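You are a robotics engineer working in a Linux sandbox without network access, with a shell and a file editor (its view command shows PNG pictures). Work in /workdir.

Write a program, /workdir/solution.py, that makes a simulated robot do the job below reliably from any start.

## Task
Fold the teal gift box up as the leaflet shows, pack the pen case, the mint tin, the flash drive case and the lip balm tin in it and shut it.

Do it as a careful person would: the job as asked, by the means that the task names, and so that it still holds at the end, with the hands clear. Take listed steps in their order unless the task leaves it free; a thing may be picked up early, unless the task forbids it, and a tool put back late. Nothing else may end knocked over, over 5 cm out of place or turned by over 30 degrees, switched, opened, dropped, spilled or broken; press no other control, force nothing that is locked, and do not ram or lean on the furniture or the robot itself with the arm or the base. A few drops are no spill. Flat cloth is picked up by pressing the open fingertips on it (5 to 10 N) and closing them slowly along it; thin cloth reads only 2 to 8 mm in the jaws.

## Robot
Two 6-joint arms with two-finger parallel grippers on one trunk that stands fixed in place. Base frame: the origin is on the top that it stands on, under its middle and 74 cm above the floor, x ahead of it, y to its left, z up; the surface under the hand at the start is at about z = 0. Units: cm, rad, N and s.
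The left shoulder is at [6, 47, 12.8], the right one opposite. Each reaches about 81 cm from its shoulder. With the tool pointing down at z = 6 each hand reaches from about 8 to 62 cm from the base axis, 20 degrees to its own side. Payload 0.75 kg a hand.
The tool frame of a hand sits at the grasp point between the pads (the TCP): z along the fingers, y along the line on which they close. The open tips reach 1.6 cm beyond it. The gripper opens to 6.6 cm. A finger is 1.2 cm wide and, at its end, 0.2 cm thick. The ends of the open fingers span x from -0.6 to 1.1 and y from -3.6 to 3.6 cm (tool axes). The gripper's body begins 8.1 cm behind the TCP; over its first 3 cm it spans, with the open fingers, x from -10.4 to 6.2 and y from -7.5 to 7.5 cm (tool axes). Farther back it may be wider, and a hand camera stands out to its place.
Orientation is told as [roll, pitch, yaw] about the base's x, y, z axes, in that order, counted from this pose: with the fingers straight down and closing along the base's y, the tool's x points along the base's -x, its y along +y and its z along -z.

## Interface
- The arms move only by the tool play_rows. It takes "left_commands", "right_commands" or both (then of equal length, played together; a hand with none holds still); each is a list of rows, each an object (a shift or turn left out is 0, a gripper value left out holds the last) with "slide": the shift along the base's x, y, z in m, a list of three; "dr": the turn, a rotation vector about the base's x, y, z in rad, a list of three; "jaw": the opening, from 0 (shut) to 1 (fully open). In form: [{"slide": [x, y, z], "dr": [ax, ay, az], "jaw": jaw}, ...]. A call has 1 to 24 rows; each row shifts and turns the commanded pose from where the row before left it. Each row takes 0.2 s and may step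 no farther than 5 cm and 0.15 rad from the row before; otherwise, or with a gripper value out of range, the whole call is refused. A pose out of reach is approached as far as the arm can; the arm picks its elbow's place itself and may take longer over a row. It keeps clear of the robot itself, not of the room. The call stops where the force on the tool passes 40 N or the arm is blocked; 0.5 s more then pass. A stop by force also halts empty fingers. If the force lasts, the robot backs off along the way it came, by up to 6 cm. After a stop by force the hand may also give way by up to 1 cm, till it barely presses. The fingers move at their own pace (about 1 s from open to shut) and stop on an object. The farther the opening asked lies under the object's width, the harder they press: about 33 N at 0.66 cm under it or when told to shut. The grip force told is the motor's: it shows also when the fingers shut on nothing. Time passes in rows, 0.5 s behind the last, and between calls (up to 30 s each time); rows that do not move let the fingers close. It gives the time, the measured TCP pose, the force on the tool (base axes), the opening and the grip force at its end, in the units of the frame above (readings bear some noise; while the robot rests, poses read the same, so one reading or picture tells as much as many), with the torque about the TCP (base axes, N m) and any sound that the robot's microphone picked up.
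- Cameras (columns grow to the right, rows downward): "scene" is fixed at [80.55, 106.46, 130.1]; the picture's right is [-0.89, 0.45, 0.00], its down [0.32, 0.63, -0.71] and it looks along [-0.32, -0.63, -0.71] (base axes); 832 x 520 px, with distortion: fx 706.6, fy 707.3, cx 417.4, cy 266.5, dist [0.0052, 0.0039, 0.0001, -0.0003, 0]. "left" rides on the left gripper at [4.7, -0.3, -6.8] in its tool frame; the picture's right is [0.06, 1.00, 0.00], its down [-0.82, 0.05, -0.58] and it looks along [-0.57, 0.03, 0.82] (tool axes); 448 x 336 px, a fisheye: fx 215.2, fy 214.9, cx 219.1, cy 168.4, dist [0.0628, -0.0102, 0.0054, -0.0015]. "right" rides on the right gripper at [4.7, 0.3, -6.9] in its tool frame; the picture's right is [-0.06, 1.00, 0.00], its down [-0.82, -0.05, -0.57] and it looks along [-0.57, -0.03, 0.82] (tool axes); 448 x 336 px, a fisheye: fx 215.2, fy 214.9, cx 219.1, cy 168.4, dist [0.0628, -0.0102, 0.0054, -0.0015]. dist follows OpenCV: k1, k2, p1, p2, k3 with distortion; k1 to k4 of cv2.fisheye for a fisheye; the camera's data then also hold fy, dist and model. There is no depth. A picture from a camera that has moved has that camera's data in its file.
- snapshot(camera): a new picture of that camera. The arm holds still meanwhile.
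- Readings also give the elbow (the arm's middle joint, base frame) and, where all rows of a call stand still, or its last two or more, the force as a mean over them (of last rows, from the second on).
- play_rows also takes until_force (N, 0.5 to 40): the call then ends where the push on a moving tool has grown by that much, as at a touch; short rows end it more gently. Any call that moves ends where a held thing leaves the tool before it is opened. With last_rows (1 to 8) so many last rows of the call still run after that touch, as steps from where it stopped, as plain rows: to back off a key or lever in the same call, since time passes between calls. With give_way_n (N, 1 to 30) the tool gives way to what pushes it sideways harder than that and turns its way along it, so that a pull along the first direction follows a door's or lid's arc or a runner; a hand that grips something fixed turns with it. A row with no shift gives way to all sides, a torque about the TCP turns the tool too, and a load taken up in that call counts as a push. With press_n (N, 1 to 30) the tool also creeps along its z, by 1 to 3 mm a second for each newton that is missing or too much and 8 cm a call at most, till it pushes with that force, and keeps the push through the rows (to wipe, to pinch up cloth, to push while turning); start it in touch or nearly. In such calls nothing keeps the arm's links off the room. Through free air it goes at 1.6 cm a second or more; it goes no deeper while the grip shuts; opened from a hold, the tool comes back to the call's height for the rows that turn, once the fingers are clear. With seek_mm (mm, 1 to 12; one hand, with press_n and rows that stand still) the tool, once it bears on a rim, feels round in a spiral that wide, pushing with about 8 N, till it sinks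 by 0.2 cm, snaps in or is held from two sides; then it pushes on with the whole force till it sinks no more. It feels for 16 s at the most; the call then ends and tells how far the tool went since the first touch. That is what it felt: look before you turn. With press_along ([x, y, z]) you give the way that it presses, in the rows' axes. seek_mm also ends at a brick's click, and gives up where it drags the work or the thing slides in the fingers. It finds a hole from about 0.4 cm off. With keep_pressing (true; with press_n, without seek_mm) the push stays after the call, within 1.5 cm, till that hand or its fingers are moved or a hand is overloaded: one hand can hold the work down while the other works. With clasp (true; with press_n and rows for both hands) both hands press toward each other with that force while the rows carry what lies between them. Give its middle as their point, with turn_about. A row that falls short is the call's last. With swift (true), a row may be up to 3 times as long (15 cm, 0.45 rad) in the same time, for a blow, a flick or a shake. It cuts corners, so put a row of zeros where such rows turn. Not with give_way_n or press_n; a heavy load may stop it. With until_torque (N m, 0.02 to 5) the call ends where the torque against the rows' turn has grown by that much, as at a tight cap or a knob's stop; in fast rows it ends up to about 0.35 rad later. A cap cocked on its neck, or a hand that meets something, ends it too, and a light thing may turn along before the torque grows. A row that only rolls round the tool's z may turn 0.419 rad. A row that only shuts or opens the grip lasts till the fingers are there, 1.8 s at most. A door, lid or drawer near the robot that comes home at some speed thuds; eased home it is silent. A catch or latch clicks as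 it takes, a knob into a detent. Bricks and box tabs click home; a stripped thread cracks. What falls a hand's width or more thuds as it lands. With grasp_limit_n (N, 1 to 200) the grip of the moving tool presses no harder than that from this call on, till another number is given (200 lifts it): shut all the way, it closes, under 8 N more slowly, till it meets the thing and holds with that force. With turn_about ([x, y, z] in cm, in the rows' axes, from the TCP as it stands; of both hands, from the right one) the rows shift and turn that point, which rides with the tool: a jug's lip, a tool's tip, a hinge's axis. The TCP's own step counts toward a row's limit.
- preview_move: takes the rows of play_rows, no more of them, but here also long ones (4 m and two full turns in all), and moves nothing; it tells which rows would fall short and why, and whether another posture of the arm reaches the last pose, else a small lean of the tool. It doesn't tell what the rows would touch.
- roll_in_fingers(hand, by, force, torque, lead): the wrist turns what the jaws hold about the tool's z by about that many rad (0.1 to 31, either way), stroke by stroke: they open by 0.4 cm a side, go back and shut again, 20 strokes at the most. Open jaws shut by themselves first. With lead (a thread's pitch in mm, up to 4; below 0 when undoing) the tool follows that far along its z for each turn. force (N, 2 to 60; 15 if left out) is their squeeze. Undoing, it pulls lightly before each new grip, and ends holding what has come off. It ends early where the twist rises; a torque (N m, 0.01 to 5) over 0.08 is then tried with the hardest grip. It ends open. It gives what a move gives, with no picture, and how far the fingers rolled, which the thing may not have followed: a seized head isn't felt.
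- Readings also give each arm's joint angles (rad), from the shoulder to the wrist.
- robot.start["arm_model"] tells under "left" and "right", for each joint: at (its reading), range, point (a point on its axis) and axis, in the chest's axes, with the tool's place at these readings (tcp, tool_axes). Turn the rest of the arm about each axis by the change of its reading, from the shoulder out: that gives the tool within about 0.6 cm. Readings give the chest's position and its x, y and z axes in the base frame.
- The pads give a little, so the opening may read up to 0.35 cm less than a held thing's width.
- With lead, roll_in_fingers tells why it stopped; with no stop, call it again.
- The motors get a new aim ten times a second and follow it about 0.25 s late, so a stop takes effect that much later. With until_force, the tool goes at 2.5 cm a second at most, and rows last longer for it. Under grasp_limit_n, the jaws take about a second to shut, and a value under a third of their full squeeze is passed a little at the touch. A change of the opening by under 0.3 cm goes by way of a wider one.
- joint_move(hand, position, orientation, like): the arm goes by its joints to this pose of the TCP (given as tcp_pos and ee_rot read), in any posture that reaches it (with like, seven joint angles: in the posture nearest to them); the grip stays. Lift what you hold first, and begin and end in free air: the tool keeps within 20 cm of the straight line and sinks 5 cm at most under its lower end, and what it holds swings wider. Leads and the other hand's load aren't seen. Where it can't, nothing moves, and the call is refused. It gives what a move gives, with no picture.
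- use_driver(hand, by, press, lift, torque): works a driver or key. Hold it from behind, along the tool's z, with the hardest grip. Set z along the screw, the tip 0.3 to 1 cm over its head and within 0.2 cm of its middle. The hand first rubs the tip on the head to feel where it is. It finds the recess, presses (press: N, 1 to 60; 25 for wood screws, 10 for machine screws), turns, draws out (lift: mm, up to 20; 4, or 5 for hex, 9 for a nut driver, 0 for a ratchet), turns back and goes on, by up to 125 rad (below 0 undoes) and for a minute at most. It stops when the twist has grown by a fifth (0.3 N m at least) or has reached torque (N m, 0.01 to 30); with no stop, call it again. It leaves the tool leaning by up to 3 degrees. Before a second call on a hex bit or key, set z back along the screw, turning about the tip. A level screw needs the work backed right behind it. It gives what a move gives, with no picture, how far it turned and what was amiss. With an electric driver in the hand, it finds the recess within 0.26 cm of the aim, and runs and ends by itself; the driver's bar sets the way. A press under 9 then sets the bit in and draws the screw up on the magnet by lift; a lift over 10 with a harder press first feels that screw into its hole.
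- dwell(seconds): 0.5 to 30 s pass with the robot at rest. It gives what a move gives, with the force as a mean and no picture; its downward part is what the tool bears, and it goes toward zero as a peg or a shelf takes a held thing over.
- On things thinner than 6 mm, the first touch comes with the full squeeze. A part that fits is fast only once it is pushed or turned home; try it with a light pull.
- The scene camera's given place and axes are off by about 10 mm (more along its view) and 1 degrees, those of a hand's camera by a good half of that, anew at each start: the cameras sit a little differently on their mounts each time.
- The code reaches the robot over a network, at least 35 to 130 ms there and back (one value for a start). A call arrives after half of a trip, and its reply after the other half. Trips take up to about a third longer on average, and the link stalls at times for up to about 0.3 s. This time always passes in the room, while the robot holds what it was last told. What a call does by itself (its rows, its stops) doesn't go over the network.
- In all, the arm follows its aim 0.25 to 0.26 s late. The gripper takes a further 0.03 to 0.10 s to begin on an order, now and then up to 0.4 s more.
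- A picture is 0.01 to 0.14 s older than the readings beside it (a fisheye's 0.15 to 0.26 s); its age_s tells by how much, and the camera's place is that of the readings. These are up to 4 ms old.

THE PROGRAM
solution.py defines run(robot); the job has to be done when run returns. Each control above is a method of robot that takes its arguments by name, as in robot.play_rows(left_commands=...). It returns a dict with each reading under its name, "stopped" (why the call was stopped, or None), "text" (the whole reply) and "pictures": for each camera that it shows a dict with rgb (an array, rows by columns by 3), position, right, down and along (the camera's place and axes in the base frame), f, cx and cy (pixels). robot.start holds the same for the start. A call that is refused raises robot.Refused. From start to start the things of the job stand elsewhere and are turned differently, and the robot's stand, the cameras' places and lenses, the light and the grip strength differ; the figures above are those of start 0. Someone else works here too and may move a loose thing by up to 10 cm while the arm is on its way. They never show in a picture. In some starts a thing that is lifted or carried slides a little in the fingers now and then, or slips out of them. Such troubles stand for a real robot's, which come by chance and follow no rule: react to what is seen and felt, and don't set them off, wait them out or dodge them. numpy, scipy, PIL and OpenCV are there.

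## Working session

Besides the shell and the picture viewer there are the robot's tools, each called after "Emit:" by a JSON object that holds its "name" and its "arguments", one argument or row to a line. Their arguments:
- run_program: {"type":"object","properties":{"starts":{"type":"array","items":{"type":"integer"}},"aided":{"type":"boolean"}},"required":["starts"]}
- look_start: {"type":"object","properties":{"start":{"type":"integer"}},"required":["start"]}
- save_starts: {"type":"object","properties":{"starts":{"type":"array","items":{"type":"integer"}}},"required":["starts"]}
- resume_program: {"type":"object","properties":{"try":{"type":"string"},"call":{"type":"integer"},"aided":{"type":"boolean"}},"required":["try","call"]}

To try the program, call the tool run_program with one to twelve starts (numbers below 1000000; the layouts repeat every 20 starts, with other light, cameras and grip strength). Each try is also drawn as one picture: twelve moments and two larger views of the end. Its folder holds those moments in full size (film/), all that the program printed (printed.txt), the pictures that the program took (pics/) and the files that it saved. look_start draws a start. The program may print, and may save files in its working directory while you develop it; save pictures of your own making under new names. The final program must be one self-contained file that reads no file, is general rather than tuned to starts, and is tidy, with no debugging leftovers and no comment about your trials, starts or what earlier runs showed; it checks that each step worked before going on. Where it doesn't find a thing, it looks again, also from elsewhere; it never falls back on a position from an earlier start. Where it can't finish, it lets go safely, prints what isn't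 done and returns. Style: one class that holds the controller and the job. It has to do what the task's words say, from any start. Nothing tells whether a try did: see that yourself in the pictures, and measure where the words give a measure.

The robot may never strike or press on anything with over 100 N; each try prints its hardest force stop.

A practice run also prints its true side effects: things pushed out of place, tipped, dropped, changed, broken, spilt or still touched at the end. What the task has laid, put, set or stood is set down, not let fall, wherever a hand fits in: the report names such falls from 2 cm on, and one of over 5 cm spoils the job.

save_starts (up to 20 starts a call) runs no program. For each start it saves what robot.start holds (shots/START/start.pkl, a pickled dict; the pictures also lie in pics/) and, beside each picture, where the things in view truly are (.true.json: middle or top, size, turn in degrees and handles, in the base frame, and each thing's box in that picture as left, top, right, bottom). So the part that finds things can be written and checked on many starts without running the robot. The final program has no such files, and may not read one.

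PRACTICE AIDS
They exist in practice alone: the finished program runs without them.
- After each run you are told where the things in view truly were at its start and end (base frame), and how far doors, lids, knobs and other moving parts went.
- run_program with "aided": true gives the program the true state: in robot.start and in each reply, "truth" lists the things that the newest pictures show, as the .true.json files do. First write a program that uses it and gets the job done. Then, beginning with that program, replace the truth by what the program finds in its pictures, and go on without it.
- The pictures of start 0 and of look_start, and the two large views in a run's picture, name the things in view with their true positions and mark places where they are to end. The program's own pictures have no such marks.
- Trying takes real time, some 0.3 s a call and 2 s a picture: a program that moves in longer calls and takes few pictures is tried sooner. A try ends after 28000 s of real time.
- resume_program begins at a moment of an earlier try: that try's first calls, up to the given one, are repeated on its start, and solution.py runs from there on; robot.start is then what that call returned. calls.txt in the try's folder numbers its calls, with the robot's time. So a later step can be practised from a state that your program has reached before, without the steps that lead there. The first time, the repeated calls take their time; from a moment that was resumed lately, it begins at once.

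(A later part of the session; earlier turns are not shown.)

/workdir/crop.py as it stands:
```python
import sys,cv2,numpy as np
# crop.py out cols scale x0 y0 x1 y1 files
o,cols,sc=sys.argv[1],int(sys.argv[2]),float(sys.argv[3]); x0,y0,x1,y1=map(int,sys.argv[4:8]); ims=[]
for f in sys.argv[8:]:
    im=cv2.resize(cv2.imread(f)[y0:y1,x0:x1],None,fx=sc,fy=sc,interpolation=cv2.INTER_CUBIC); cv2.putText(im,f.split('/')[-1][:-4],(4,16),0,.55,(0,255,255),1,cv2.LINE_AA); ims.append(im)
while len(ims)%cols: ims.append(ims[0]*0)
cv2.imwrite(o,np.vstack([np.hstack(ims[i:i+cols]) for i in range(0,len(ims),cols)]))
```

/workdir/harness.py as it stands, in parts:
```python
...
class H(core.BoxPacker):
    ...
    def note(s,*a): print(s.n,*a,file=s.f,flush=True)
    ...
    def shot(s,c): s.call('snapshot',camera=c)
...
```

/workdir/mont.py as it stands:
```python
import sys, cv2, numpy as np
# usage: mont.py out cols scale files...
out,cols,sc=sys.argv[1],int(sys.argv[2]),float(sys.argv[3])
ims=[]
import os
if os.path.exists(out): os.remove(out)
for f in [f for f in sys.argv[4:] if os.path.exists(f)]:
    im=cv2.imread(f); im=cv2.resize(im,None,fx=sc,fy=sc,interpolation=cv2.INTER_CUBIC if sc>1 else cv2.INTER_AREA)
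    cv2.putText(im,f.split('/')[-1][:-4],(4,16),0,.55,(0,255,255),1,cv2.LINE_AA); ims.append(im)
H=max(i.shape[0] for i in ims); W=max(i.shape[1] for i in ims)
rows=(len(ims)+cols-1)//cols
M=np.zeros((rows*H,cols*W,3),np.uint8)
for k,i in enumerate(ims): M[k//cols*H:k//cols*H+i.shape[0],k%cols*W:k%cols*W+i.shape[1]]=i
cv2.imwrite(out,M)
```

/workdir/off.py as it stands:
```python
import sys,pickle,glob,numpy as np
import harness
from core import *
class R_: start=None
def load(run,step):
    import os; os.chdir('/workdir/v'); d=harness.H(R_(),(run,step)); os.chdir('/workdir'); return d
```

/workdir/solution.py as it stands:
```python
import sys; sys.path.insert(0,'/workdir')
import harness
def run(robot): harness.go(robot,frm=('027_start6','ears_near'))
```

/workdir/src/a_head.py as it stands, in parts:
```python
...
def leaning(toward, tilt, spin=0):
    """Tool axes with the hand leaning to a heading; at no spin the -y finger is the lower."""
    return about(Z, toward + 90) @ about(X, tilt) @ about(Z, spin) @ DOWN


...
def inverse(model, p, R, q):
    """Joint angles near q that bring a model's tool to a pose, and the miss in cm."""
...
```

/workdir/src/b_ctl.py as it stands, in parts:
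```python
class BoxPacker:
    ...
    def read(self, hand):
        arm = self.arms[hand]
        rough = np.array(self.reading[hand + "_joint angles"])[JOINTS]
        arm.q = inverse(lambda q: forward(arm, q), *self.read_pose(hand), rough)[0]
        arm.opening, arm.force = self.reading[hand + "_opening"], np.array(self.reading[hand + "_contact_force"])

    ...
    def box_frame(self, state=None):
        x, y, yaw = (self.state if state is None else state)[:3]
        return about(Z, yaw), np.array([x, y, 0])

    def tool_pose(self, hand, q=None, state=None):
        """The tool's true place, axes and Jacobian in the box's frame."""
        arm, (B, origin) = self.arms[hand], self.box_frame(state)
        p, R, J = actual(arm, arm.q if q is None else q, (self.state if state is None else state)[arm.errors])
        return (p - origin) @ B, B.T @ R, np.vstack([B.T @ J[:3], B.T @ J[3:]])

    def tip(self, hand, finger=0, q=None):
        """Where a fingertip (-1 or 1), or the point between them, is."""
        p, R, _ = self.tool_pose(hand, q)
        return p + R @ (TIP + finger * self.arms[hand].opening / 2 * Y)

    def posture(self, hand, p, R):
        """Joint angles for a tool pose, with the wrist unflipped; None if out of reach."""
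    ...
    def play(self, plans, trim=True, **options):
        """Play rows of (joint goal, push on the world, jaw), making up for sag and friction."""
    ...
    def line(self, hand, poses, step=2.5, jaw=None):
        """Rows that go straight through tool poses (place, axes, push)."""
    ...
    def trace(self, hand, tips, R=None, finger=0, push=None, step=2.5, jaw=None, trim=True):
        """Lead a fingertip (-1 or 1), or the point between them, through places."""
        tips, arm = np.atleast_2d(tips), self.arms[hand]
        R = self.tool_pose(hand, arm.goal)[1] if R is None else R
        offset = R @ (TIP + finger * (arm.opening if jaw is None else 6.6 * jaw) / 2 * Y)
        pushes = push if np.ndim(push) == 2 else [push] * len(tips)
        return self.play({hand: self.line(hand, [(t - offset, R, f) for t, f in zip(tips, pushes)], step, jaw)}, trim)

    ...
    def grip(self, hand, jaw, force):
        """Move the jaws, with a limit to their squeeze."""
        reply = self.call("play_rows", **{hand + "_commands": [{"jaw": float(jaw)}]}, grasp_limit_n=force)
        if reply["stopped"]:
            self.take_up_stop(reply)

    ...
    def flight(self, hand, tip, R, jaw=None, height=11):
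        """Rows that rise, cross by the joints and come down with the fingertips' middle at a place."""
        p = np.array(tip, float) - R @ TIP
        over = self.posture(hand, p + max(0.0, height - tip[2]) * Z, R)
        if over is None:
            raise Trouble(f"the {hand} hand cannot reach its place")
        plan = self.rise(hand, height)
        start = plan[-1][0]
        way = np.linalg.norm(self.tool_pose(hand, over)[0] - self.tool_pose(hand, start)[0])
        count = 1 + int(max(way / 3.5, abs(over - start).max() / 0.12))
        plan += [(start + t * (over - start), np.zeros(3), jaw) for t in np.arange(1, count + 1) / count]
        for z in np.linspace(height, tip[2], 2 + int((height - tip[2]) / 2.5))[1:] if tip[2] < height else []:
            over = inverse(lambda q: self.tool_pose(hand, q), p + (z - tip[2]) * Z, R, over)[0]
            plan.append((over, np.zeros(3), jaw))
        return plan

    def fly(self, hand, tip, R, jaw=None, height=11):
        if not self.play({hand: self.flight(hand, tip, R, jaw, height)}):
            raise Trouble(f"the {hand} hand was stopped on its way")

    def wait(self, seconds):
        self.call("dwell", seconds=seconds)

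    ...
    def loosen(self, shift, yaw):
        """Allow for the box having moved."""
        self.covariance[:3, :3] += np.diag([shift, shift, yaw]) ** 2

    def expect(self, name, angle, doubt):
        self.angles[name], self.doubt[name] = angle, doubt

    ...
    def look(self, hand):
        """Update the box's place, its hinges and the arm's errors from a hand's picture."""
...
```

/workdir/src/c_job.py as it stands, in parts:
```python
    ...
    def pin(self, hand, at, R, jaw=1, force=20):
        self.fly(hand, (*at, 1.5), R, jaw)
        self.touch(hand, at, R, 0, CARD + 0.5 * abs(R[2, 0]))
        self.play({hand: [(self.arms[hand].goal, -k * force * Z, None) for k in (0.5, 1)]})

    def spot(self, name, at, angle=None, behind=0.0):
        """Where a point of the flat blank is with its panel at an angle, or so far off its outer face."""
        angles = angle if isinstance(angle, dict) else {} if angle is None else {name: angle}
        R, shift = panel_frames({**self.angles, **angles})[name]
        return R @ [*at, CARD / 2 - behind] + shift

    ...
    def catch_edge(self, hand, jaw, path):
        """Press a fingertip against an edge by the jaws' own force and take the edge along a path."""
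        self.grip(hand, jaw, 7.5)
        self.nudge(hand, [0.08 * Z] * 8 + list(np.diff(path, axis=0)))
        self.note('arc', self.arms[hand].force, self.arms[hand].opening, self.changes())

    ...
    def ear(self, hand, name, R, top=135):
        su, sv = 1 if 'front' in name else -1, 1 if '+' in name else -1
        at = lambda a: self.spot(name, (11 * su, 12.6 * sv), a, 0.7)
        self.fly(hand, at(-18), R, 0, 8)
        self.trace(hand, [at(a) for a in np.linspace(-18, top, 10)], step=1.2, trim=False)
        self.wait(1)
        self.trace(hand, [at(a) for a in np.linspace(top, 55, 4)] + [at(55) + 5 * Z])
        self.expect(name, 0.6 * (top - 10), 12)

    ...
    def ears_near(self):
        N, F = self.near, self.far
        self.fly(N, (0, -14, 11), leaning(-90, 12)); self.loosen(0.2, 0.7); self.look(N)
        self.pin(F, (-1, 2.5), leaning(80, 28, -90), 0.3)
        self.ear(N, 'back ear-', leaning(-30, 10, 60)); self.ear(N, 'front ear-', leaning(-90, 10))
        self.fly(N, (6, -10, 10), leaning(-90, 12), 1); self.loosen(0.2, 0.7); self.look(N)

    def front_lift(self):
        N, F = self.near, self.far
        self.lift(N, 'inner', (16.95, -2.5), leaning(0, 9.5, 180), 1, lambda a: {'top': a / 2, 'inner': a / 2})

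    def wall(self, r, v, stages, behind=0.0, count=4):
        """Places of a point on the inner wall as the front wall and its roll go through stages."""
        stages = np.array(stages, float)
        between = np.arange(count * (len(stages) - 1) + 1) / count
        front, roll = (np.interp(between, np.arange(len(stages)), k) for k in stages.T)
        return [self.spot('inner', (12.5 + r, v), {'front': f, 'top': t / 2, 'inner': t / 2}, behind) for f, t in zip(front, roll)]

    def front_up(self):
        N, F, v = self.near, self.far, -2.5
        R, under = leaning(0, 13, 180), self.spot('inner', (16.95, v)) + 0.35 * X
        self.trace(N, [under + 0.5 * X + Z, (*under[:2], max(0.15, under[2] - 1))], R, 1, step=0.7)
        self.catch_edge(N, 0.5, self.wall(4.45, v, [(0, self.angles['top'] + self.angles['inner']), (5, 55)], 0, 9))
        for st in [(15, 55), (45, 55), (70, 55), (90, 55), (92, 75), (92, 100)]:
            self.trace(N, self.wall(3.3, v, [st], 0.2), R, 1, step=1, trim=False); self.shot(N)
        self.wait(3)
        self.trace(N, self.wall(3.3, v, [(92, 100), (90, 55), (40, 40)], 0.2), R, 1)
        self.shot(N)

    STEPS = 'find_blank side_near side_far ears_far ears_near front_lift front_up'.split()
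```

Emit:
{"name": "resume_program", "arguments": {
  "try": "027_start6",
  "call": 91,
  "aided": true
}}

```text
start 6: the program ran to its end; ended at 193 s after 14 calls; force stops 1, the hardest at 48 N; side effects: gift box is still touched; gift box left back ear is still touched; picture: runs/028_start6/film.png
truly, at the start (base frame, cm): teal gift box middle [20.0, -17.0, 0.2], turned 90.0 degrees; pen case middle [23.3, 23.2, 1.4], turned -73.0 degrees; teal gift box inside top [19.8, -17.0, 0.3], turned 90.0 degrees; mint tin middle [14.9, 25.2, 1.3], turned -73.0 degrees; flash drive case middle [17.4, 16.9, 1.4], turned -73.0 degrees; lip balm tin middle [8.8, 18.8, 1.4], turned -73.0 degrees; teal gift box right front ear middle [29.7, -5.0, 0.2], turned to -0.0 degrees (shut 90.0, open 0.0); teal gift box inner wall middle [34.8, -17.0, 0.2], turned to 0.0 degrees (shut 90.0, open 0.0); teal gift box wall top middle [32.2, -17.0, 0.2], turned to -0.0 degrees (shut 90.0, open 0.0); teal gift box front wall middle [29.5, -17.0, 0.2], turned to -0.0 degrees (shut 90.0, open 0.0); teal gift box right side middle [20.0, -5.0, 0.2], turned to 0.0 degrees (shut 90.0, open 0.0); gift tray middle [15.7, 20.9, 0.6], turned -73.0 degrees; teal gift box right back ear middle [10.5, -5.0, 0.2], turned to 0.0 degrees (shut 90.0, open 0.0); teal gift box left front ear middle [29.7, -29.0, 0.2], turned to -0.0 degrees (shut 90.0, open 0.0); teal gift box back wall middle [10.4, -17.0, 0.2], turned to -0.0 degrees (shut 90.0, open 0.0); teal gift box left side middle [20.0, -29.0, 0.2], turned to 0.0 degrees (shut 90.0, open 0.0)
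truly, at the end (base frame, cm): teal gift box middle [19.5, -16.4, 0.2], turned 89.0 degrees; pen case middle [23.3, 23.2, 1.4], turned -73.0 degrees; teal gift box inside top [19.4, -16.4, 0.3], turned 89.0 degrees; mint tin middle [14.9, 25.2, 1.3], turned -73.0 degrees; flash drive case middle [17.4, 16.9, 1.4], turned -73.0 degrees; lip balm tin middle [8.8, 18.8, 1.4], turned -73.0 degrees; teal gift box left back ear middle [10.0, -26.7, 2.3], turned to 0.8 degrees (shut 90.0, open 0.0); teal gift box right side middle [19.7, -6.0, 2.4], turned to 72.3 degrees (shut 90.0, open 0.0); teal gift box right back ear middle [12.2, -8.4, 3.2], turned to 77.6 degrees (shut 90.0, open 0.0); teal gift box right front ear middle [27.1, -8.8, 3.3], turned to 77.8 degrees (shut 90.0, open 0.0); teal gift box left lid wing middle [0.6, -27.2, 0.2], turned to 0.0 degrees (shut 90.0, open 0.0); teal gift box back wall middle [10.0, -16.3, 0.2], turned to 0.3 degrees (shut 90.0, open 0.0); teal gift box left side middle [19.4, -26.9, 2.4], turned to 69.2 degrees (shut 90.0, open 0.0); teal gift box front wall middle [29.1, -16.5, 0.2], turned to 0.1 degrees (shut 90.0, open 0.0); teal gift box wall top middle [31.8, -16.5, 0.2], turned to -0.0 degrees (shut 90.0, open 0.0); teal gift box lid middle [1.0, -16.2, 0.2], turned to -0.1 degrees (shut 90.0, open 0.0)
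truly, parts that move: teal gift box right front ear turns from 90 (shut) to 0 (open) degrees: -0 at the start, -0 to 144 on the way, 77.8 at the end; teal gift box inner wall turns from 90 (shut) to 0 (open) degrees: 0 at the start, 0 to 0 on the way, -0 at the end; teal gift box wall top turns from 90 (shut) to 0 (open) degrees: -0 at the start, -0 to -0 on the way, -0 at the end; teal gift box front wall turns from 90 (shut) to 0 (open) degrees: -0 at the start, -0 to 0.1 on the way, 0.1 at the end; teal gift box right side turns from 90 (shut) to 0 (open) degrees: 0 at the start, 0 to 124.8 on the way, 72.3 at the end; teal gift box right back ear turns from 90 (shut) to 0 (open) degrees: 0 at the start, 0 to 142.8 on the way, 77.6 at the end; teal gift box left front ear turns from 90 (shut) to 0 (open) degrees: -0 at the start, -0 to -0 on the way, -0 at the end; teal gift box back wall turns from 90 (shut) to 0 (open) degrees: -0 at the start, -0 to 0.5 on the way, 0.3 at the end
```

```bash
cd /workdir; ./L | grep -v " touch . e"
```

```text
## runs/028_start6
91 ===== ears_near 175.5
92 ears_near  box[19.6, -16.5, 0.2, 89.0, 0]
94 look r  84/85 d [ 0.28  0.26 -0.02] fe+=75~12(78) be+=75~12(78)
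99 touch left 0.04 [ 0.  -1.   5.7]
100 ears_near l e[ 0.   0.1 -0. ] F[  3 -11  19] 
102   TXT ['stopped in row 8 (right hand): the force on the tool passed its limit at 48 N (the readings are from after the stop); the commanded pose is now the measured one']
102 TROUBLE the right hand was stopped on its way
```

```bash
cd /workdir; ls runs/028_start6/film; python mont.py v/m.png 2 1.3 runs/028_start6/p10*.png; tail -5 runs/028_start6/calls.txt | cut -c1-300
```

```text
00_0s.png
01_16s.png
02_30s.png
03_47s.png
04_60s.png
05_80s.png
06_93s.png
07_111s.png
08_125s.png
09_156s.png
10_176s.png
11_193s.png
101 189.9 s play_rows
102 192.5 s play_rows
103 192.6 s snapshot
104 192.7 s snapshot
105 192.8 s snapshot
```

View /workdir/runs/028_start6/film.png

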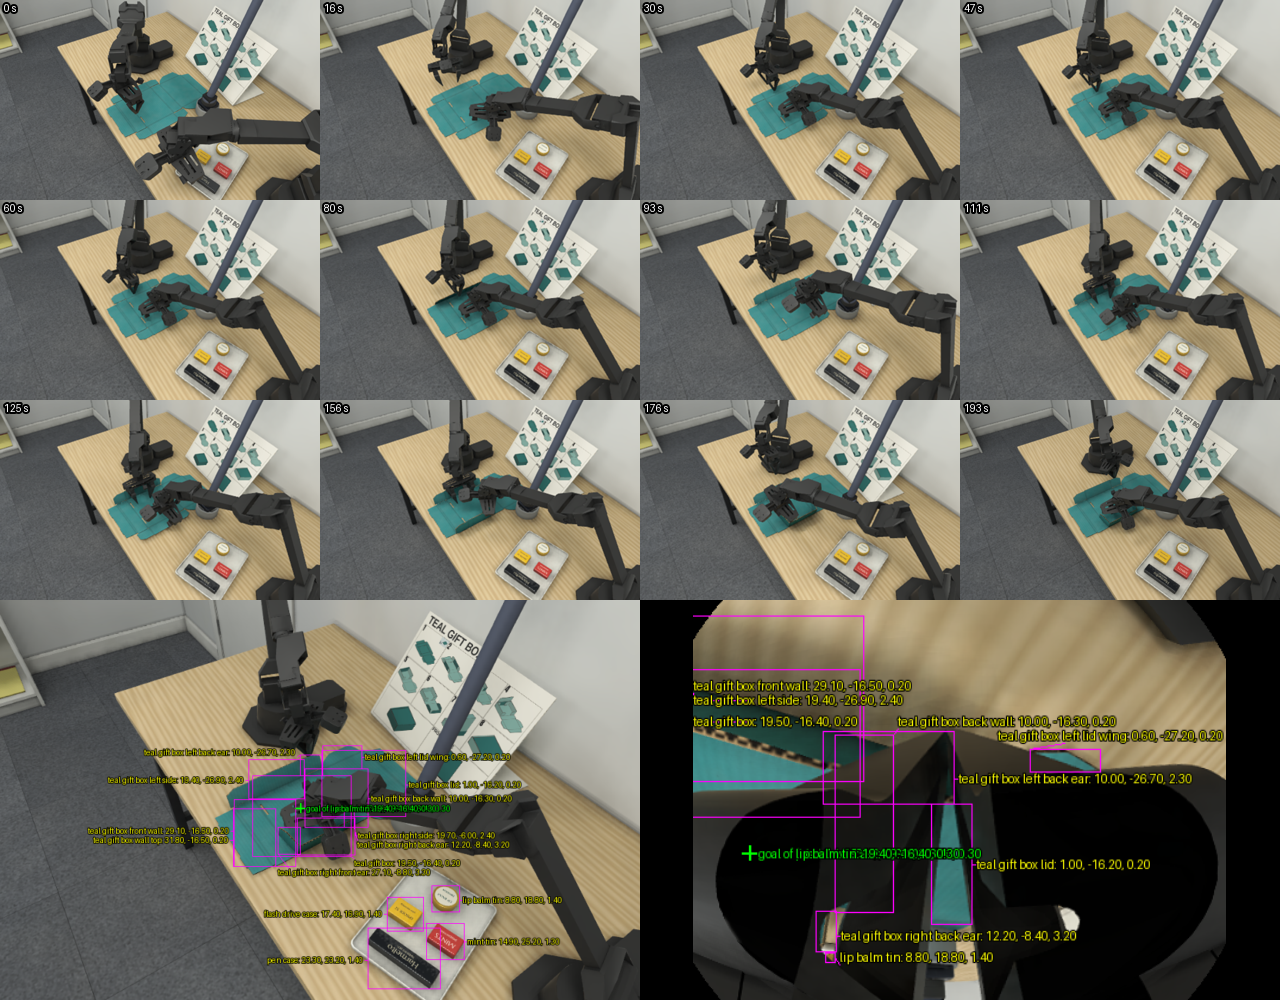

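```bash
cd /workdir; python crop.py v/m.png 1 3.2 220 60 560 330 runs/028_start6/p105s.png; cat > t10.py <<'E'
from off import *
d=load('027_start6','ears_near')
N=d.near
d.fly=lambda *a,**k:None
R=leaning(-30,10,60)
at=lambda a: d.spot('back ear-', (-11, -12.6), a, 0.7)
B,o=d.box_frame()
for a in (-18,0,45,90,135):
    p=at(a)-R@TIP; print(a,at(a),(B@at(a)+o), d.posture(N,p,R), 'cam',B@(p+R@[6.2,0,-8])+o,'housing',B@(p+R@[-10.4,0,-10])+o)
print(d.arms[N].points, d.arms[N].axes, d.arms[N].tcp)
E
python t10.py
```

```text
-18 [-10.59 -12.42   2.31] [  9.72 -28.55   2.31] [ 1.19 -0.33  2.62  0.15  0.89 -1.05] cam [ 14.03 -34.4   10.89] housing [  6.2  -20.32  15.35]
0 [-11.   -11.27   2.71] [  9.3  -27.4    2.71] [ 1.23 -0.31  2.58  0.15  0.9  -1.01] cam [ 13.61 -33.25  11.28] housing [  5.79 -19.17  15.75]
45 [-10.31  -8.37   3.71] [  9.99 -24.5    3.71] [ 1.25 -0.23  2.47  0.14  0.93 -0.99] cam [ 14.3  -30.35  12.29] housing [  6.47 -16.27  16.75]
90 [-7.65 -6.78  4.26] [ 12.65 -22.9    4.26] [ 1.17 -0.17  2.38  0.14  0.96 -1.06] cam [ 16.96 -28.76  12.83] housing [  9.13 -14.68  17.3 ]
135 [-4.58 -7.44  4.03] [ 15.72 -23.55   4.03] [ 1.05 -0.14  2.36  0.14  0.98 -1.18] cam [ 20.03 -29.41  12.61] housing [ 12.2  -15.33  17.07]
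[[  6.   -47.     8.  ]
 [  6.   -47.    12.8 ]
 [ 18.37 -29.23  34.41]
 [ 29.55 -13.16  38.49]
 [ 35.15  -5.13  40.53]
 [ 35.06  -5.25  30.05]] [[ 0.    0.    1.  ]
 [-0.82  0.57  0.  ]
 [-0.82  0.57  0.  ]
 [ 0.56  0.8   0.2 ]
 [-0.82  0.57  0.  ]
 [-0.01 -0.01 -1.  ]] [34.98 -5.37 20.56]
```

View /workdir/v/m.png

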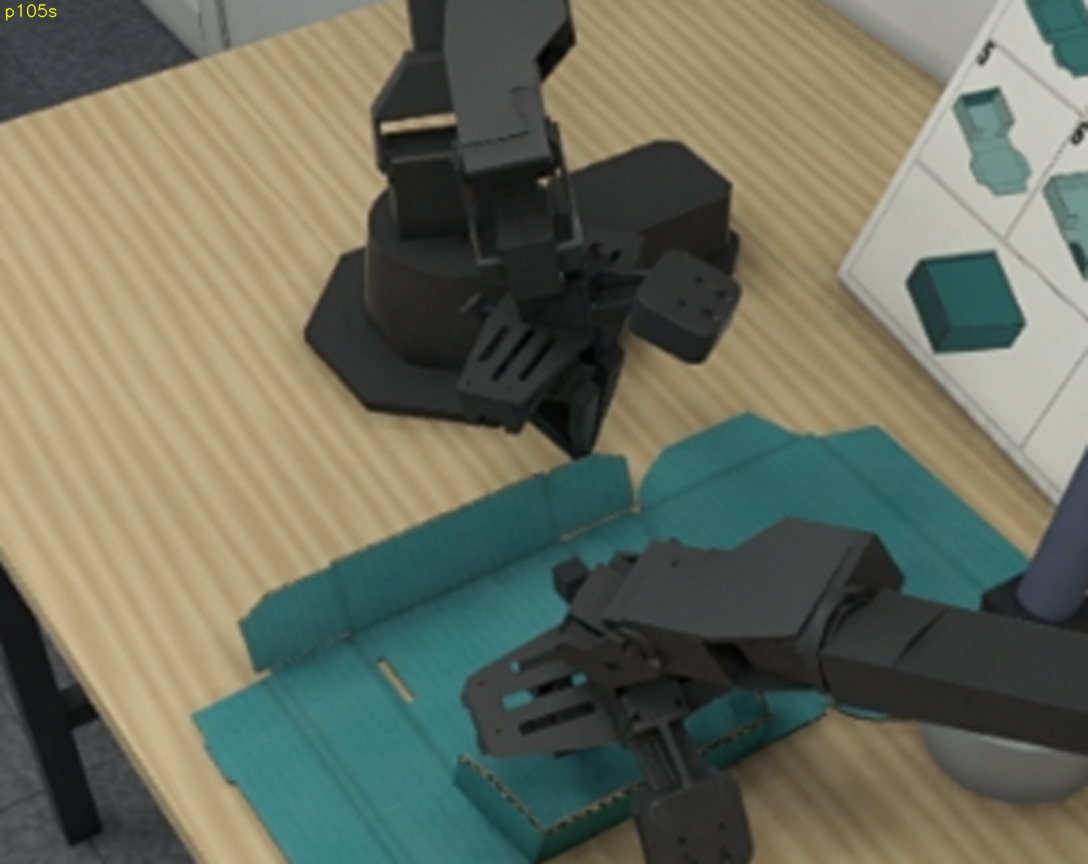

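```bash
cd /workdir; python - <<'E'
s=open('src/c_job.py').read()
s=s.replace('''        self.fly(hand, at(-18), R, 0, 8)
''','''        self.fly(hand, at(-18) + sv * Y, R, 0, 8)
''')
open('src/c_job.py','w').write(s)
s=open('src/b_ctl.py').read()
s=s.replace('''        for z in np.linspace(height, tip[2], 2 + int((height - tip[2]) / 2.5))[1:] if tip[2] < height else []:
            over = inverse(lambda q: self.tool_pose(hand, q), p + (z - tip[2]) * Z, R, over)[0]
''','''        drop = max(0.0, height - tip[2])
        for left in drop * np.linspace(1, 0, 1 + int(np.ceil(drop / 1.3)))[1:] ** 1.5:
            over = inverse(lambda q: self.tool_pose(hand, q), p + left * Z, R, over)[0]
''')
open('src/b_ctl.py','w').write(s)
E
```

```text
(no output)
```

Emit:
{"name": "resume_program", "arguments": {
  "try": "027_start6",
  "call": 91,
  "aided": true
}}

```text
start 6: the program ran to its end; ended at 334 s after 94 calls; force stops 1, the hardest at 40 N; side effects: none; picture: runs/029_start6/film.png
truly, at the start (base frame, cm): teal gift box middle [20.0, -17.0, 0.2], turned 90.0 degrees; pen case middle [23.3, 23.2, 1.4], turned -73.0 degrees; teal gift box inside top [19.8, -17.0, 0.3], turned 90.0 degrees; mint tin middle [14.9, 25.2, 1.3], turned -73.0 degrees; flash drive case middle [17.4, 16.9, 1.4], turned -73.0 degrees; lip balm tin middle [8.8, 18.8, 1.4], turned -73.0 degrees; teal gift box right front ear middle [29.7, -5.0, 0.2], turned to -0.0 degrees (shut 90.0, open 0.0); teal gift box inner wall middle [34.8, -17.0, 0.2], turned to 0.0 degrees (shut 90.0, open 0.0); teal gift box wall top middle [32.2, -17.0, 0.2], turned to -0.0 degrees (shut 90.0, open 0.0); teal gift box front wall middle [29.5, -17.0, 0.2], turned to -0.0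 degrees (shut 90.0, open 0.0); teal gift box right side middle [20.0, -5.0, 0.2], turned to 0.0 degrees (shut 90.0, open 0.0); gift tray middle [15.7, 20.9, 0.6], turned -73.0 degrees; teal gift box right back ear middle [10.5, -5.0, 0.2], turned to 0.0 degrees (shut 90.0, open 0.0); teal gift box left front ear middle [29.7, -29.0, 0.2], turned to -0.0 degrees (shut 90.0, open 0.0); teal gift box back wall middle [10.4, -17.0, 0.2], turned to -0.0 degrees (shut 90.0, open 0.0); teal gift box left side middle [20.0, -29.0, 0.2], turned to 0.0 degrees (shut 90.0, open 0.0)
truly, at the end (base frame, cm): teal gift box middle [12.6, -12.6, 0.2], turned 62.0 degrees; pen case middle [23.3, 23.2, 1.4], turned -73.0 degrees; teal gift box inside top [12.4, -12.5, 0.3], turned 62.0 degrees; mint tin middle [14.9, 25.2, 1.3], turned -73.0 degrees; flash drive case middle [17.4, 16.9, 1.4], turned -73.0 degrees; lip balm tin middle [8.8, 18.8, 1.4], turned -73.0 degrees; teal gift box front wall middle [20.5, -16.9, 1.6], turned to 36.9 degrees (shut 90.0, open 0.0); teal gift box inner wall middle [23.7, -18.6, 5.4], turned to 3.6 degrees (shut 90.0, open 0.0); teal gift box right front ear middle [22.8, -9.3, 3.4], turned to 77.8 degrees (shut 90.0, open 0.0); teal gift box wall top middle [22.4, -17.9, 3.3], turned to 14.1 degrees (shut 90.0, open 0.0); teal gift box right side middle [17.6, -3.4, 2.4], turned to 69.3 degrees (shut 90.0, open 0.0); teal gift box left front ear middle [15.3, -23.1, 3.4], turned to 78.8 degrees (shut 90.0, open 0.0); teal gift box right back ear middle [9.9, -2.0, 3.3], turned to 77.0 degrees (shut 90.0, open 0.0); teal gift box left side middle [7.5, -21.9, 2.3], turned to 67.1 degrees (shut 90.0, open 0.0); teal gift box back wall middle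 [4.2, -8.1, 0.2], turned to -0.0 degrees (shut 90.0, open 0.0); teal gift box left back ear middle [2.4, -16.4, 3.3], turned to 81.8 degrees (shut 90.0, open 0.0)
truly, parts that move: teal gift box right front ear turns from 90 (shut) to 0 (open) degrees: -0 at the start, -0 to 82.3 on the way, 77.8 at the end; teal gift box inner wall turns from 90 (shut) to 0 (open) degrees: 0 at the start, -0.7 to 15.9 on the way, 3.6 at the end; teal gift box wall top turns from 90 (shut) to 0 (open) degrees: -0 at the start, -0 to 34 on the way, 14.1 at the end; teal gift box front wall turns from 90 (shut) to 0 (open) degrees: -0 at the start, -0 to 71.7 on the way, 36.9 at the end; teal gift box right side turns from 90 (shut) to 0 (open) degrees: 0 at the start, 0 to 72.3 on the way, 69.3 at the end; teal gift box right back ear turns from 90 (shut) to 0 (open) degrees: 0 at the start, 0 to 77.6 on the way, 77 at the end; teal gift box left front ear turns from 90 (shut) to 0 (open) degrees: -0 at the start, -0 to 145 on the way, 78.8 at the end; teal gift box back wall turns from 90 (shut) to 0 (open) degrees: -0 at the start, -0 to 0.1 on the way, -0 at the end
```

```bash
cd /workdir; ./L | grep -v " touch . e"
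```

```text
## runs/029_start6
91 ===== ears_near 175.5
92 ears_near  box[19.5, -16.5, 0.2, 89.0, 0]
94 look r  84/85 d [ 0.3   0.25 -0.03] fe+=75~12(78) be+=75~12(78)
99 touch left 0.03 [-0.1  1.2  4.6]
100 ears_near l e[-0.   0.1 -0. ] F[  4 -16  20] 
103 ear  s-=82 be-=151
104 wait 
105 ear r e[-0.1 -0.4 -0.1] F[ 0  0 -4] s-=69 be-=82
108 ear  fe-=144 s-=79 box[19.5, -16.3, 0.2, 89.0, 0]
109 wait 
110 ear  fe-=79 s-=69
113 look r  140/148 d [ 0.22 -0.22  0.01] fe+=79~2(78) be+=75~12(78) fe-=80~2(79) be-=75~12(82)
113 ===== front_lift 218.4
116 look r  75/81 d [ 0.07 -0.32 -0.14] be+=75~12(78) be-=75~12(82)
121 touch right -0.17 [ 1.7 -0.5 12.5]
124 arc [ 6.1  4.7 -1.8] 0.0 box[19.3, -16.3, 0.2, 88.0, 0]
128 look r  77/83 d [ 0.29  0.19 -0.01] top=0~4(0) inner=1~4(0) be+=75~12(78) be-=75~12(82)
133 touch right -0.04 [ 1.5  0.2 11.3]
136 arc [ 9.8 -2.5 -0.5] 1.89 inner=15 top=16 front=10 box[18.8, -16.3, 0.2, 86.0, 0]
138 lift  inner=-1 top=0 front=0
140 look r  74/77 d [ 0.57  0.56 -0.03] top=-0~4(0) inner=0~4(-1) be+=75~12(78) be-=75~12(82)
145 touch right -0.02 [-3.7 -5.1  9.4]
148 arc [ 3.   1.8 -4.1] 0.0 inner=1 top=2 box[18.5, -16.3, 0.2, 85.0, 0]
152 look r  74/79 d [ 0.36  0.4  -0.04] top=2~4(2) inner=2~4(1) be+=75~12(77) be-=75~12(82)
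157 touch right -0.05 [ 0.8 -1.2  8.3]
160 arc [10.5 -1.5  0.6] 1.38 inner=16 top=22 front=9 box[18.1, -16.3, 0.2, 83.0, 0]
162 lift  inner=1 top=6 front=-0
164 look r  74/82 d [ 0.38  0.44 -0.02] top=4~4(6) inner=4~4(1) be+=75~12(77) be-=75~12(82)
164 ===== front_up 306.4
167 arc [10.8  2.   0.9] 3.4 inner=16 top=34 front=9 box[17.8, -16.3, 0.2, 81.0, 0]
168 front_up  inner=12 top=31 front=17
170 front_up r e[0.5 0.1 0. ] F[8 6 0] front=42
172 front_up r e[ 0.7 -0.1  0.2] F[12  7  1] fe+=80 inner=10 top=28 front=67 fe-=80
174 front_up r e[ 2.3 -0.4  0.8] F[23 -1  8] fe+=82 inner=7 top=26 front=72 s+=70 fe-=82 s-=68 box[17.3, -16.2, 0.2, 79.0, 0]
176   TXT ['stopped in row 2 (right hand): the force on the tool passed its limit at 40 N (the readings are from after the stop); the commanded pose is now the measured one']
176 front_up  top=21 front=70 box[17.2, -16.2, 0.2, 78.0, 0]
178 front_up r e[0.1 0.1 0.6] F[ 2 -2  2] fe+=78 inner=3 top=14 front=59 s+=69 be+=77 fe-=79 s-=67 box[12.6, -12.6, 0.2, 62.0, 0]
180 wait 
181 front_up r e[0.  0.3 0.5] F[-4 -4  0] front=37
182 ===== end 333.3
```

```bash
cd /workdir; python mont.py v/m.png 3 1 runs/029_start6/p1{69,71,73,75,77,79}r.png; ls runs/029_start6/film
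```

```text
00_168s.png
01_181s.png
02_191s.png
03_213s.png
04_225s.png
05_240s.png
06_256s.png
07_270s.png
08_285s.png
09_319s.png
10_334s.png
11_334s.png
```

View /workdir/v/m.png

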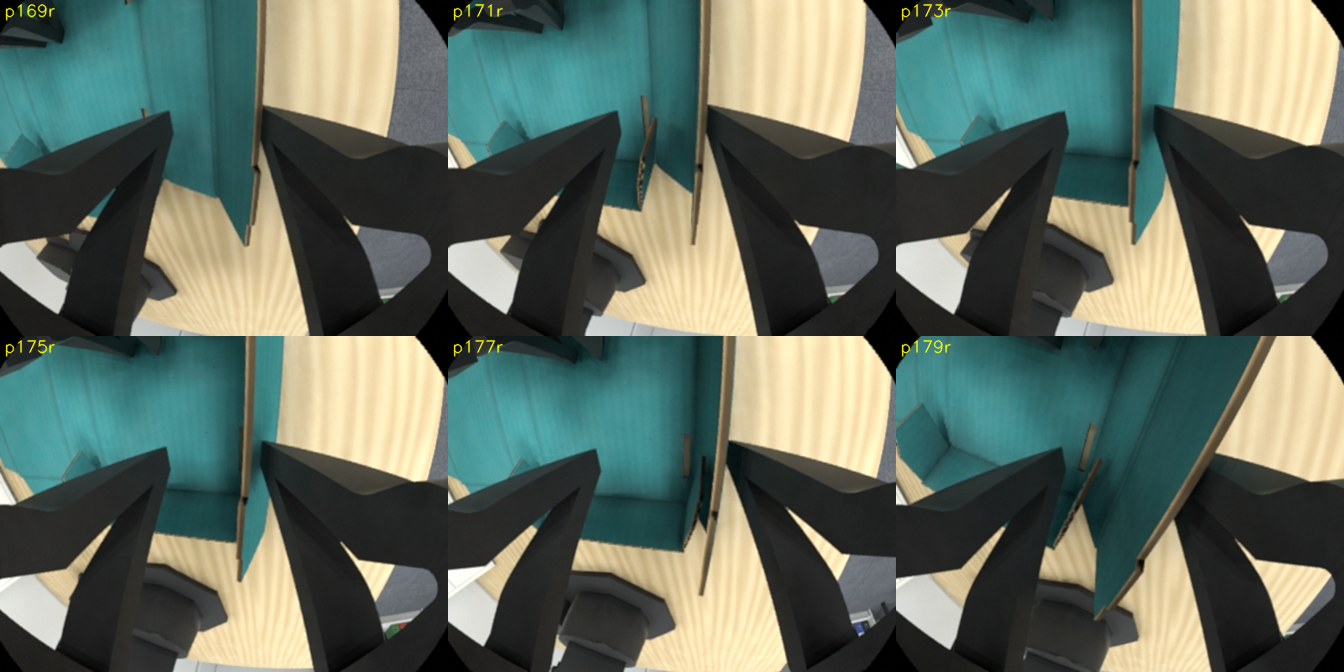

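```bash
cd /workdir; python - <<'E'
s=open('src/c_job.py').read()
s=s.replace("self.pin(F, (-1, 2.5), leaning(80, 28, -90), 0.3)","self.pin(F, (-3.5, 0.5), leaning(130, 30, -90))")
s=s.replace("leaning(-30, 10, 60))","leaning(-30, 10, 100))")
s=s.replace("lambda a: {'top': a / 2, 'inner': a / 2})","lambda a: {'top': 0.9 * a, 'inner': 0.6 * a})")
open('src/c_job.py','w').write(s)
E
```

```text
(no output)
```

Emit:
{"name": "resume_program", "arguments": {
  "try": "027_start6",
  "call": 91,
  "aided": true
}}

```text
start 6: the program ran to its end; ended at 353 s after 105 calls; force stops 0; side effects: gift box is still touched; picture: runs/030_start6/film.png
truly, at the start (base frame, cm): teal gift box middle [20.0, -17.0, 0.2], turned 90.0 degrees; pen case middle [23.3, 23.2, 1.4], turned -73.0 degrees; teal gift box inside top [19.8, -17.0, 0.3], turned 90.0 degrees; mint tin middle [14.9, 25.2, 1.3], turned -73.0 degrees; flash drive case middle [17.4, 16.9, 1.4], turned -73.0 degrees; lip balm tin middle [8.8, 18.8, 1.4], turned -73.0 degrees; teal gift box right front ear middle [29.7, -5.0, 0.2], turned to -0.0 degrees (shut 90.0, open 0.0); teal gift box inner wall middle [34.8, -17.0, 0.2], turned to 0.0 degrees (shut 90.0, open 0.0); teal gift box wall top middle [32.2, -17.0, 0.2], turned to -0.0 degrees (shut 90.0, open 0.0); teal gift box front wall middle [29.5, -17.0, 0.2], turned to -0.0 degrees (shut 90.0, open 0.0); teal gift box right side middle [20.0, -5.0, 0.2], turned to 0.0 degrees (shut 90.0, open 0.0); gift tray middle [15.7, 20.9, 0.6], turned -73.0 degrees; teal gift box right back ear middle [10.5, -5.0, 0.2], turned to 0.0 degrees (shut 90.0, open 0.0); teal gift box left front ear middle [29.7, -29.0, 0.2], turned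 to -0.0 degrees (shut 90.0, open 0.0); teal gift box back wall middle [10.4, -17.0, 0.2], turned to -0.0 degrees (shut 90.0, open 0.0); teal gift box left side middle [20.0, -29.0, 0.2], turned to 0.0 degrees (shut 90.0, open 0.0)
truly, at the end (base frame, cm): teal gift box middle [18.3, -16.5, 0.2], turned 85.0 degrees; pen case middle [23.3, 23.2, 1.4], turned -73.0 degrees; teal gift box inside top [18.1, -16.5, 0.3], turned 85.0 degrees; mint tin middle [14.9, 25.2, 1.3], turned -73.0 degrees; flash drive case middle [17.4, 16.9, 1.4], turned -73.0 degrees; lip balm tin middle [8.8, 18.8, 1.4], turned -73.0 degrees; teal gift box inner wall middle [28.3, -17.4, 6.9], turned to 1.5 degrees (shut 90.0, open 0.0); teal gift box wall top middle [28.2, -17.3, 4.3], turned to 32.5 degrees (shut 90.0, open 0.0); teal gift box back wall middle [8.8, -15.6, 0.2], turned to 0.2 degrees (shut 90.0, open 0.0); teal gift box front wall middle [26.8, -17.2, 2.1], turned to 53.7 degrees (shut 90.0, open 0.0); teal gift box right back ear middle [11.6, -8.0, 3.2], turned to 77.4 degrees (shut 90.0, open 0.0); teal gift box left front ear middle [25.0, -24.9, 3.4], turned to 78.8 degrees (shut 90.0, open 0.0); teal gift box right side middle [19.2, -6.1, 2.4], turned to 72.3 degrees (shut 90.0, open 0.0); teal gift box left back ear middle [10.3, -23.9, 3.3], turned to 79.0 degrees (shut 90.0, open 0.0); teal gift box left side middle [17.4, -26.9, 2.4], turned to 69.4 degrees (shut 90.0, open 0.0); teal gift box right front ear middle [26.3, -9.5, 3.3], turned to 77.9 degrees (shut 90.0, open 0.0)
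truly, parts that move: teal gift box right front ear turns from 90 (shut) to 0 (open) degrees: -0 at the start, -0 to 128.6 on the way, 77.9 at the end; teal gift box inner wall turns from 90 (shut) to 0 (open) degrees: 0 at the start, -1.6 to 14.7 on the way, 1.5 at the end; teal gift box wall top turns from 90 (shut) to 0 (open) degrees: -0 at the start, -0.4 to 61.7 on the way, 32.5 at the end; teal gift box front wall turns from 90 (shut) to 0 (open) degrees: -0 at the start, -0 to 96.8 on the way, 53.7 at the end; teal gift box right side turns from 90 (shut) to 0 (open) degrees: 0 at the start, 0 to 78.7 on the way, 72.3 at the end; teal gift box right back ear turns from 90 (shut) to 0 (open) degrees: 0 at the start, 0 to 77.6 on the way, 77.4 at the end; teal gift box left front ear turns from 90 (shut) to 0 (open) degrees: -0 at the start, -0 to 145.1 on the way, 78.8 at the end; teal gift box back wall turns from 90 (shut) to 0 (open) degrees: -0 at the start, -0 to 0.2 on the way, 0.2 at the end
```

```bash
cd /workdir; ./L | grep -v " touch . e"
```

```text
## runs/030_start6
91 ===== ears_near 175.5
92 ears_near  box[19.5, -16.5, 0.2, 89.0, 0]
94 look r  84/85 d [ 0.3   0.25 -0.03] fe+=75~12(78) be+=75~12(78)
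99 touch left 0.17 [-0.7  1.3  4.7]
100   TXT ["left hand out of reach, approached as far as the arm can: row 2 (row 2: the arm would meet the robot's body; short by 0.4 cm and 0.0 rad)"]
100 ears_near l e[0. 0. 0.] F[  2 -11  20] 
103 ear  s-=73 be-=146
104 wait s-=71 be-=144
105 ear r e[-0.2 -0.4 -0.1] F[ 0  0 -5] s-=65 be-=79
108 ear  fe-=144 s-=80
109 wait fe-=145
110 ear  fe-=79 s-=69
113 look r  150/157 d [ 0.15 -0.21  0.02] fe+=79~2(78) be+=75~12(78) fe-=80~2(79) be-=75~12(79)
113 ===== front_lift 223.5
116 look r  75/82 d [ 0.1  -0.34 -0.15] be+=75~12(78) be-=75~12(79)
117 touch  box[19.6, -16.3, 0.2, 89.0, 0]
121 touch right -0.16 [ 3.3  0.3 12. ]
124 arc [ 5.   5.3 -1.1] 0.02 
128 look r  77/83 d [ 0.06 -0.01 -0.01] top=-2~7(-0) inner=1~5(-0) be+=75~12(78) be-=75~12(79)
133 touch right -0.04 [ 3.   0.4 13.2]
136 arc [ 5.   4.7 -2. ] 0.01 box[19.0, -16.4, 0.2, 88.0, 0]
140 look r  73/76 d [ 0.51  0.34 -0.03] top=-1~7(0) inner=2~5(0) be+=75~12(78) be-=75~12(79)
145 touch right -0.05 [ 2.1  1.  11.2]
148 arc [ 5.5  5.7 -2.2] 0.82 box[18.7, -16.5, 0.2, 87.0, 0]
152 look r  78/80 d [ 0.43  0.42 -0.02] top=-2~7(-0) inner=1~5(-0) be+=75~12(78) be-=75~12(79)
156 touch right -0.02 [-0.3 -2.   7.5]
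159 arc [ 4.   4.8 -1.7] 2.04 inner=-2 top=2 box[18.5, -16.5, 0.2, 86.0, 0]
163 look r  79/83 d [ 0.19  0.18 -0.03] top=-1~6(2) inner=2~5(-2) be+=75~12(77) be-=75~12(79)
168 touch right -0.04 [ 0.5  0.4 12.9]
171 arc [9.6 1.4 0.4] 2.16 inner=14 top=41 front=10 box[18.3, -16.5, 0.2, 85.0, 0]
173 lift  inner=0 top=18 front=0
175 look r  76/84 d [ 0.26  0.33 -0.04] top=12~6(18) inner=6~5(0) be+=75~12(77) be-=75~12(79)
175 ===== front_up 329.0
178 arc [ 9.6  3.6 -1.3] 3.4 inner=10 top=40 front=11
179 front_up  inner=8 top=36 front=18
181 front_up  inner=7 top=33 front=48
183 front_up  fe+=82 top=35 front=71 s+=70 fe-=82 s-=68
185 front_up r e[ 0.5 -0.1  0.1] F[7 5 2] fe+=102 top=33 front=92 fe-=102
187 front_up  fe+=116 inner=11 top=44 front=97 s+=72 fe-=117 s-=72
189 front_up r e[ 0.2 -0.   1. ] F[  0 -10  34] fe+=126 inner=15 top=57 s+=77 fe-=127 s-=77
191 wait fe+=129 inner=14 top=62 front=96 s+=79 fe-=129 s-=79
192 front_up  fe+=78 inner=2 top=32 front=54 s+=72 fe-=79 s-=69
193 ===== end 352.6
```

```bash
cd /workdir; python - <<'E'
s=open('src/c_job.py').read()
a=s.index("    def wall(")
s=s[:a]+'''    def wall(self, r, v, stages, behind=0.0, count=4):
        """Places of a point on the inner wall as the front wall and its roll go through stages."""
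        stages = np.array(stages, float)
        between = np.arange(count * (len(stages) - 1) + 1) / count
        front, roll = (np.interp(between, np.arange(len(stages)), k) for k in stages.T)
        top = np.minimum(roll - np.minimum(roll / 2, 15), 90)
        return [self.spot('inner', (12.5 + r, v), {'front': f, 'top': t, 'inner': a - t}, behind) for f, t, a in zip(front, top, roll)]

    def front_up(self):
        N, F, v = self.near, self.far, -2.5
        R, under = leaning(0, 13, 180), self.spot('inner', (16.95, v)) + 0.35 * X
        self.trace(N, [under + 0.5 * X + Z, (*under[:2], max(0.15, under[2] - 1))], R, 1, step=0.7)
        self.catch_edge(N, 0.5, self.wall(4.45, v, [(0, self.angles['top'] + self.angles['inner']), (5, 65)], 0, 9))
        for st in [(8, 80), (15, 95), (40, 95), (62, 98)]:
            self.trace(N, self.wall(3.3, v, [st], 0.2), R, 1, step=1, trim=False)
        self.wait(3); self.shot(N)
        self.trace(N, self.wall(3.3, v, [(62, 98), (25, 40)], 0.2), R, 1)
        self.trace(N, self.tip(N, 1) + 5 * Z, R, 1)
        self.expect('front', 32, 8); self.expect('top', 45, 10); self.expect('inner', 3, 4)
        self.fly(N, (13, v, 11), leaning(0, 5, 180), 0.7); self.loosen(0.2, 0.7); self.look(N)

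    def front_roll(self):
        N, F, v = self.near, self.far, -2.5
        R = leaning(0, 5, 180)
        rest = (self.angles['front'], self.angles['top'] + self.angles['inner'])
        start = self.wall(3.3, v, [rest], 0.2)[0] + 1.2 * X
        self.trace(N, [(*start[:2], 11), start], R, -1, step=1)
        for st in [(45, 70), (60, 90), (70, 105)]:
            self.trace(N, self.wall(3.3, v, [st], 0.2), R, -1, step=1, trim=False); self.shot(N)
        for st in [(73, 120), (77, 135), (81, 150), (86, 165), (90, 180)]:
            inner = self.wall(3.1, v, [st], 0.15)[0]
            outer = 7.35 + 4.85 * np.cos(np.radians(st[0])) + 0.09 * (4.7 - inner[2]) * -1
            jaw = (outer - inner[0]) / 6.6
            self.play({N: self.line(N, [(inner - R @ (TIP - jaw * 3.3 * Y), R, None)], 0.4, jaw)}, False, grasp_limit_n=200)
            self.note(st, self.arms[N].opening, self.reading[N + '_finger_force']); self.shot(N)
        self.grip(N, 0, 200); self.wait(1); self.note(self.arms[N].opening); self.shot(N)
        self.grip(N, 0.5, 200); self.wait(1); self.shot(N)

    STEPS = 'find_blank side_near side_far ears_far ears_near front_lift front_up front_roll'.split()
'''
open('src/c_job.py','w').write(s)
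E
sed -i "s/frm=('027_start6','ears_near')/frm=('030_start6','front_up')/" solution.py
```

```text
(no output)
```

Emit:
{"name": "resume_program", "arguments": {
  "try": "030_start6",
  "call": 175,
  "aided": true
}}

```text
start 6: the program ran to its end; ended at 369 s after 40 calls; force stops 0; side effects: gift box is still touched; gift box left front ear is still touched; picture: runs/031_start6/film.png
truly, at the start (base frame, cm): teal gift box middle [20.0, -17.0, 0.2], turned 90.0 degrees; pen case middle [23.3, 23.2, 1.4], turned -73.0 degrees; teal gift box inside top [19.8, -17.0, 0.3], turned 90.0 degrees; mint tin middle [14.9, 25.2, 1.3], turned -73.0 degrees; flash drive case middle [17.4, 16.9, 1.4], turned -73.0 degrees; lip balm tin middle [8.8, 18.8, 1.4], turned -73.0 degrees; teal gift box right front ear middle [29.7, -5.0, 0.2], turned to -0.0 degrees (shut 90.0, open 0.0); teal gift box inner wall middle [34.8, -17.0, 0.2], turned to 0.0 degrees (shut 90.0, open 0.0); teal gift box wall top middle [32.2, -17.0, 0.2], turned to -0.0 degrees (shut 90.0, open 0.0); teal gift box front wall middle [29.5, -17.0, 0.2], turned to -0.0 degrees (shut 90.0, open 0.0); teal gift box right side middle [20.0, -5.0, 0.2], turned to 0.0 degrees (shut 90.0, open 0.0); gift tray middle [15.7, 20.9, 0.6], turned -73.0 degrees; teal gift box right back ear middle [10.5, -5.0, 0.2], turned to 0.0 degrees (shut 90.0, open 0.0); teal gift box left front ear middle [29.7, -29.0, 0.2], turned to -0.0 degrees (shut 90.0, open 0.0); teal gift box back wall middle [10.4, -17.0, 0.2], turned to -0.0 degrees (shut 90.0, open 0.0); teal gift box left side middle [20.0, -29.0, 0.2], turned to 0.0 degrees (shut 90.0, open 0.0)
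truly, at the end (base frame, cm): teal gift box middle [19.0, -16.3, 0.2], turned 88.0 degrees; pen case middle [23.3, 23.2, 1.4], turned -73.0 degrees; teal gift box inside top [18.9, -16.3, 0.3], turned 88.0 degrees; mint tin middle [14.9, 25.2, 1.3], turned -73.0 degrees; flash drive case middle [17.4, 16.9, 1.4], turned -73.0 degrees; lip balm tin middle [8.8, 18.8, 1.4], turned -73.0 degrees; teal gift box left front ear middle [26.3, -24.4, 3.4], turned to 76.8 degrees (shut 90.0, open 0.0); teal gift box front wall middle [28.6, -16.7, 0.2], turned to 0.0 degrees (shut 90.0, open 0.0); teal gift box back wall middle [9.5, -16.0, 0.2], turned to 0.1 degrees (shut 90.0, open 0.0); teal gift box right back ear middle [11.9, -8.2, 3.2], turned to 77.4 degrees (shut 90.0, open 0.0); teal gift box wall top middle [31.3, -16.8, 0.2], turned to -0.1 degrees (shut 90.0, open 0.0); teal gift box left side middle [18.7, -26.8, 2.4], turned to 69.4 degrees (shut 90.0, open 0.0); teal gift box right side middle [19.4, -6.0, 2.4], turned to 72.1 degrees (shut 90.0, open 0.0); teal gift box inner wall middle [33.9, -16.9, 0.2], turned to 0.1 degrees (shut 90.0, open 0.0); teal gift box left back ear middle [11.4, -24.1, 3.3], turned to 78.6 degrees (shut 90.0, open 0.0); teal gift box right front ear middle [26.7, -8.9, 3.3], turned to 77.6 degrees (shut 90.0, open 0.0)
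truly, parts that move: teal gift box right front ear turns from 90 (shut) to 0 (open) degrees: -0 at the start, -0 to 77.9 on the way, 77.6 at the end; teal gift box inner wall turns from 90 (shut) to 0 (open) degrees: 0 at the start, -0.2 to 0.3 on the way, 0.1 at the end; teal gift box wall top turns from 90 (shut) to 0 (open) degrees: -0 at the start, -0.4 to 0.6 on the way, -0.1 at the end; teal gift box front wall turns from 90 (shut) to 0 (open) degrees: -0 at the start, -0 to 2.3 on the way, 0 at the end; teal gift box right side turns from 90 (shut) to 0 (open) degrees: 0 at the start, 0 to 72.3 on the way, 72.1 at the end; teal gift box right back ear turns from 90 (shut) to 0 (open) degrees: 0 at the start, 0 to 77.6 on the way, 77.4 at the end; teal gift box left front ear turns from 90 (shut) to 0 (open) degrees: -0 at the start, -0 to 145.7 on the way, 76.8 at the end; teal gift box back wall turns from 90 (shut) to 0 (open) degrees: -0 at the start, -0 to 0.1 on the way, 0.1 at the end
```

```bash
cd /workdir; ./L | grep -v " touch . e"
```

```text
## runs/031_start6
175 ===== front_up 329.0
176 front_up  top=-0 box[19.0, -16.4, 0.2, 88.0, 0]
178 arc [ 4.7  4.1 -2.3] 3.39 
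183 wait 
189 look r BAD 50/115 d [-0.76 -0.57  0.04] front=31~8(0) top=45~10(-0) inner=3~4(0) be+=75~12(77) be-=75~12(79)
189 look r BAD 54/113 d [-0.92 -0.84 -0.01] front=28~8(0) top=45~10(-0) inner=3~4(0) be+=75~12(77) be-=75~12(79)
189 ===== front_roll 350.1
197 (73, 120) 3.82 0.2
199 (77, 135) 3.46 0.0
201 (81, 150) 2.75 0.1
203 (86, 165) 1.73 0.2
205 (90, 180) 0.65 0.0
208 wait 
208 0.0
211 wait fe-=77
212 ===== end 368.2
```

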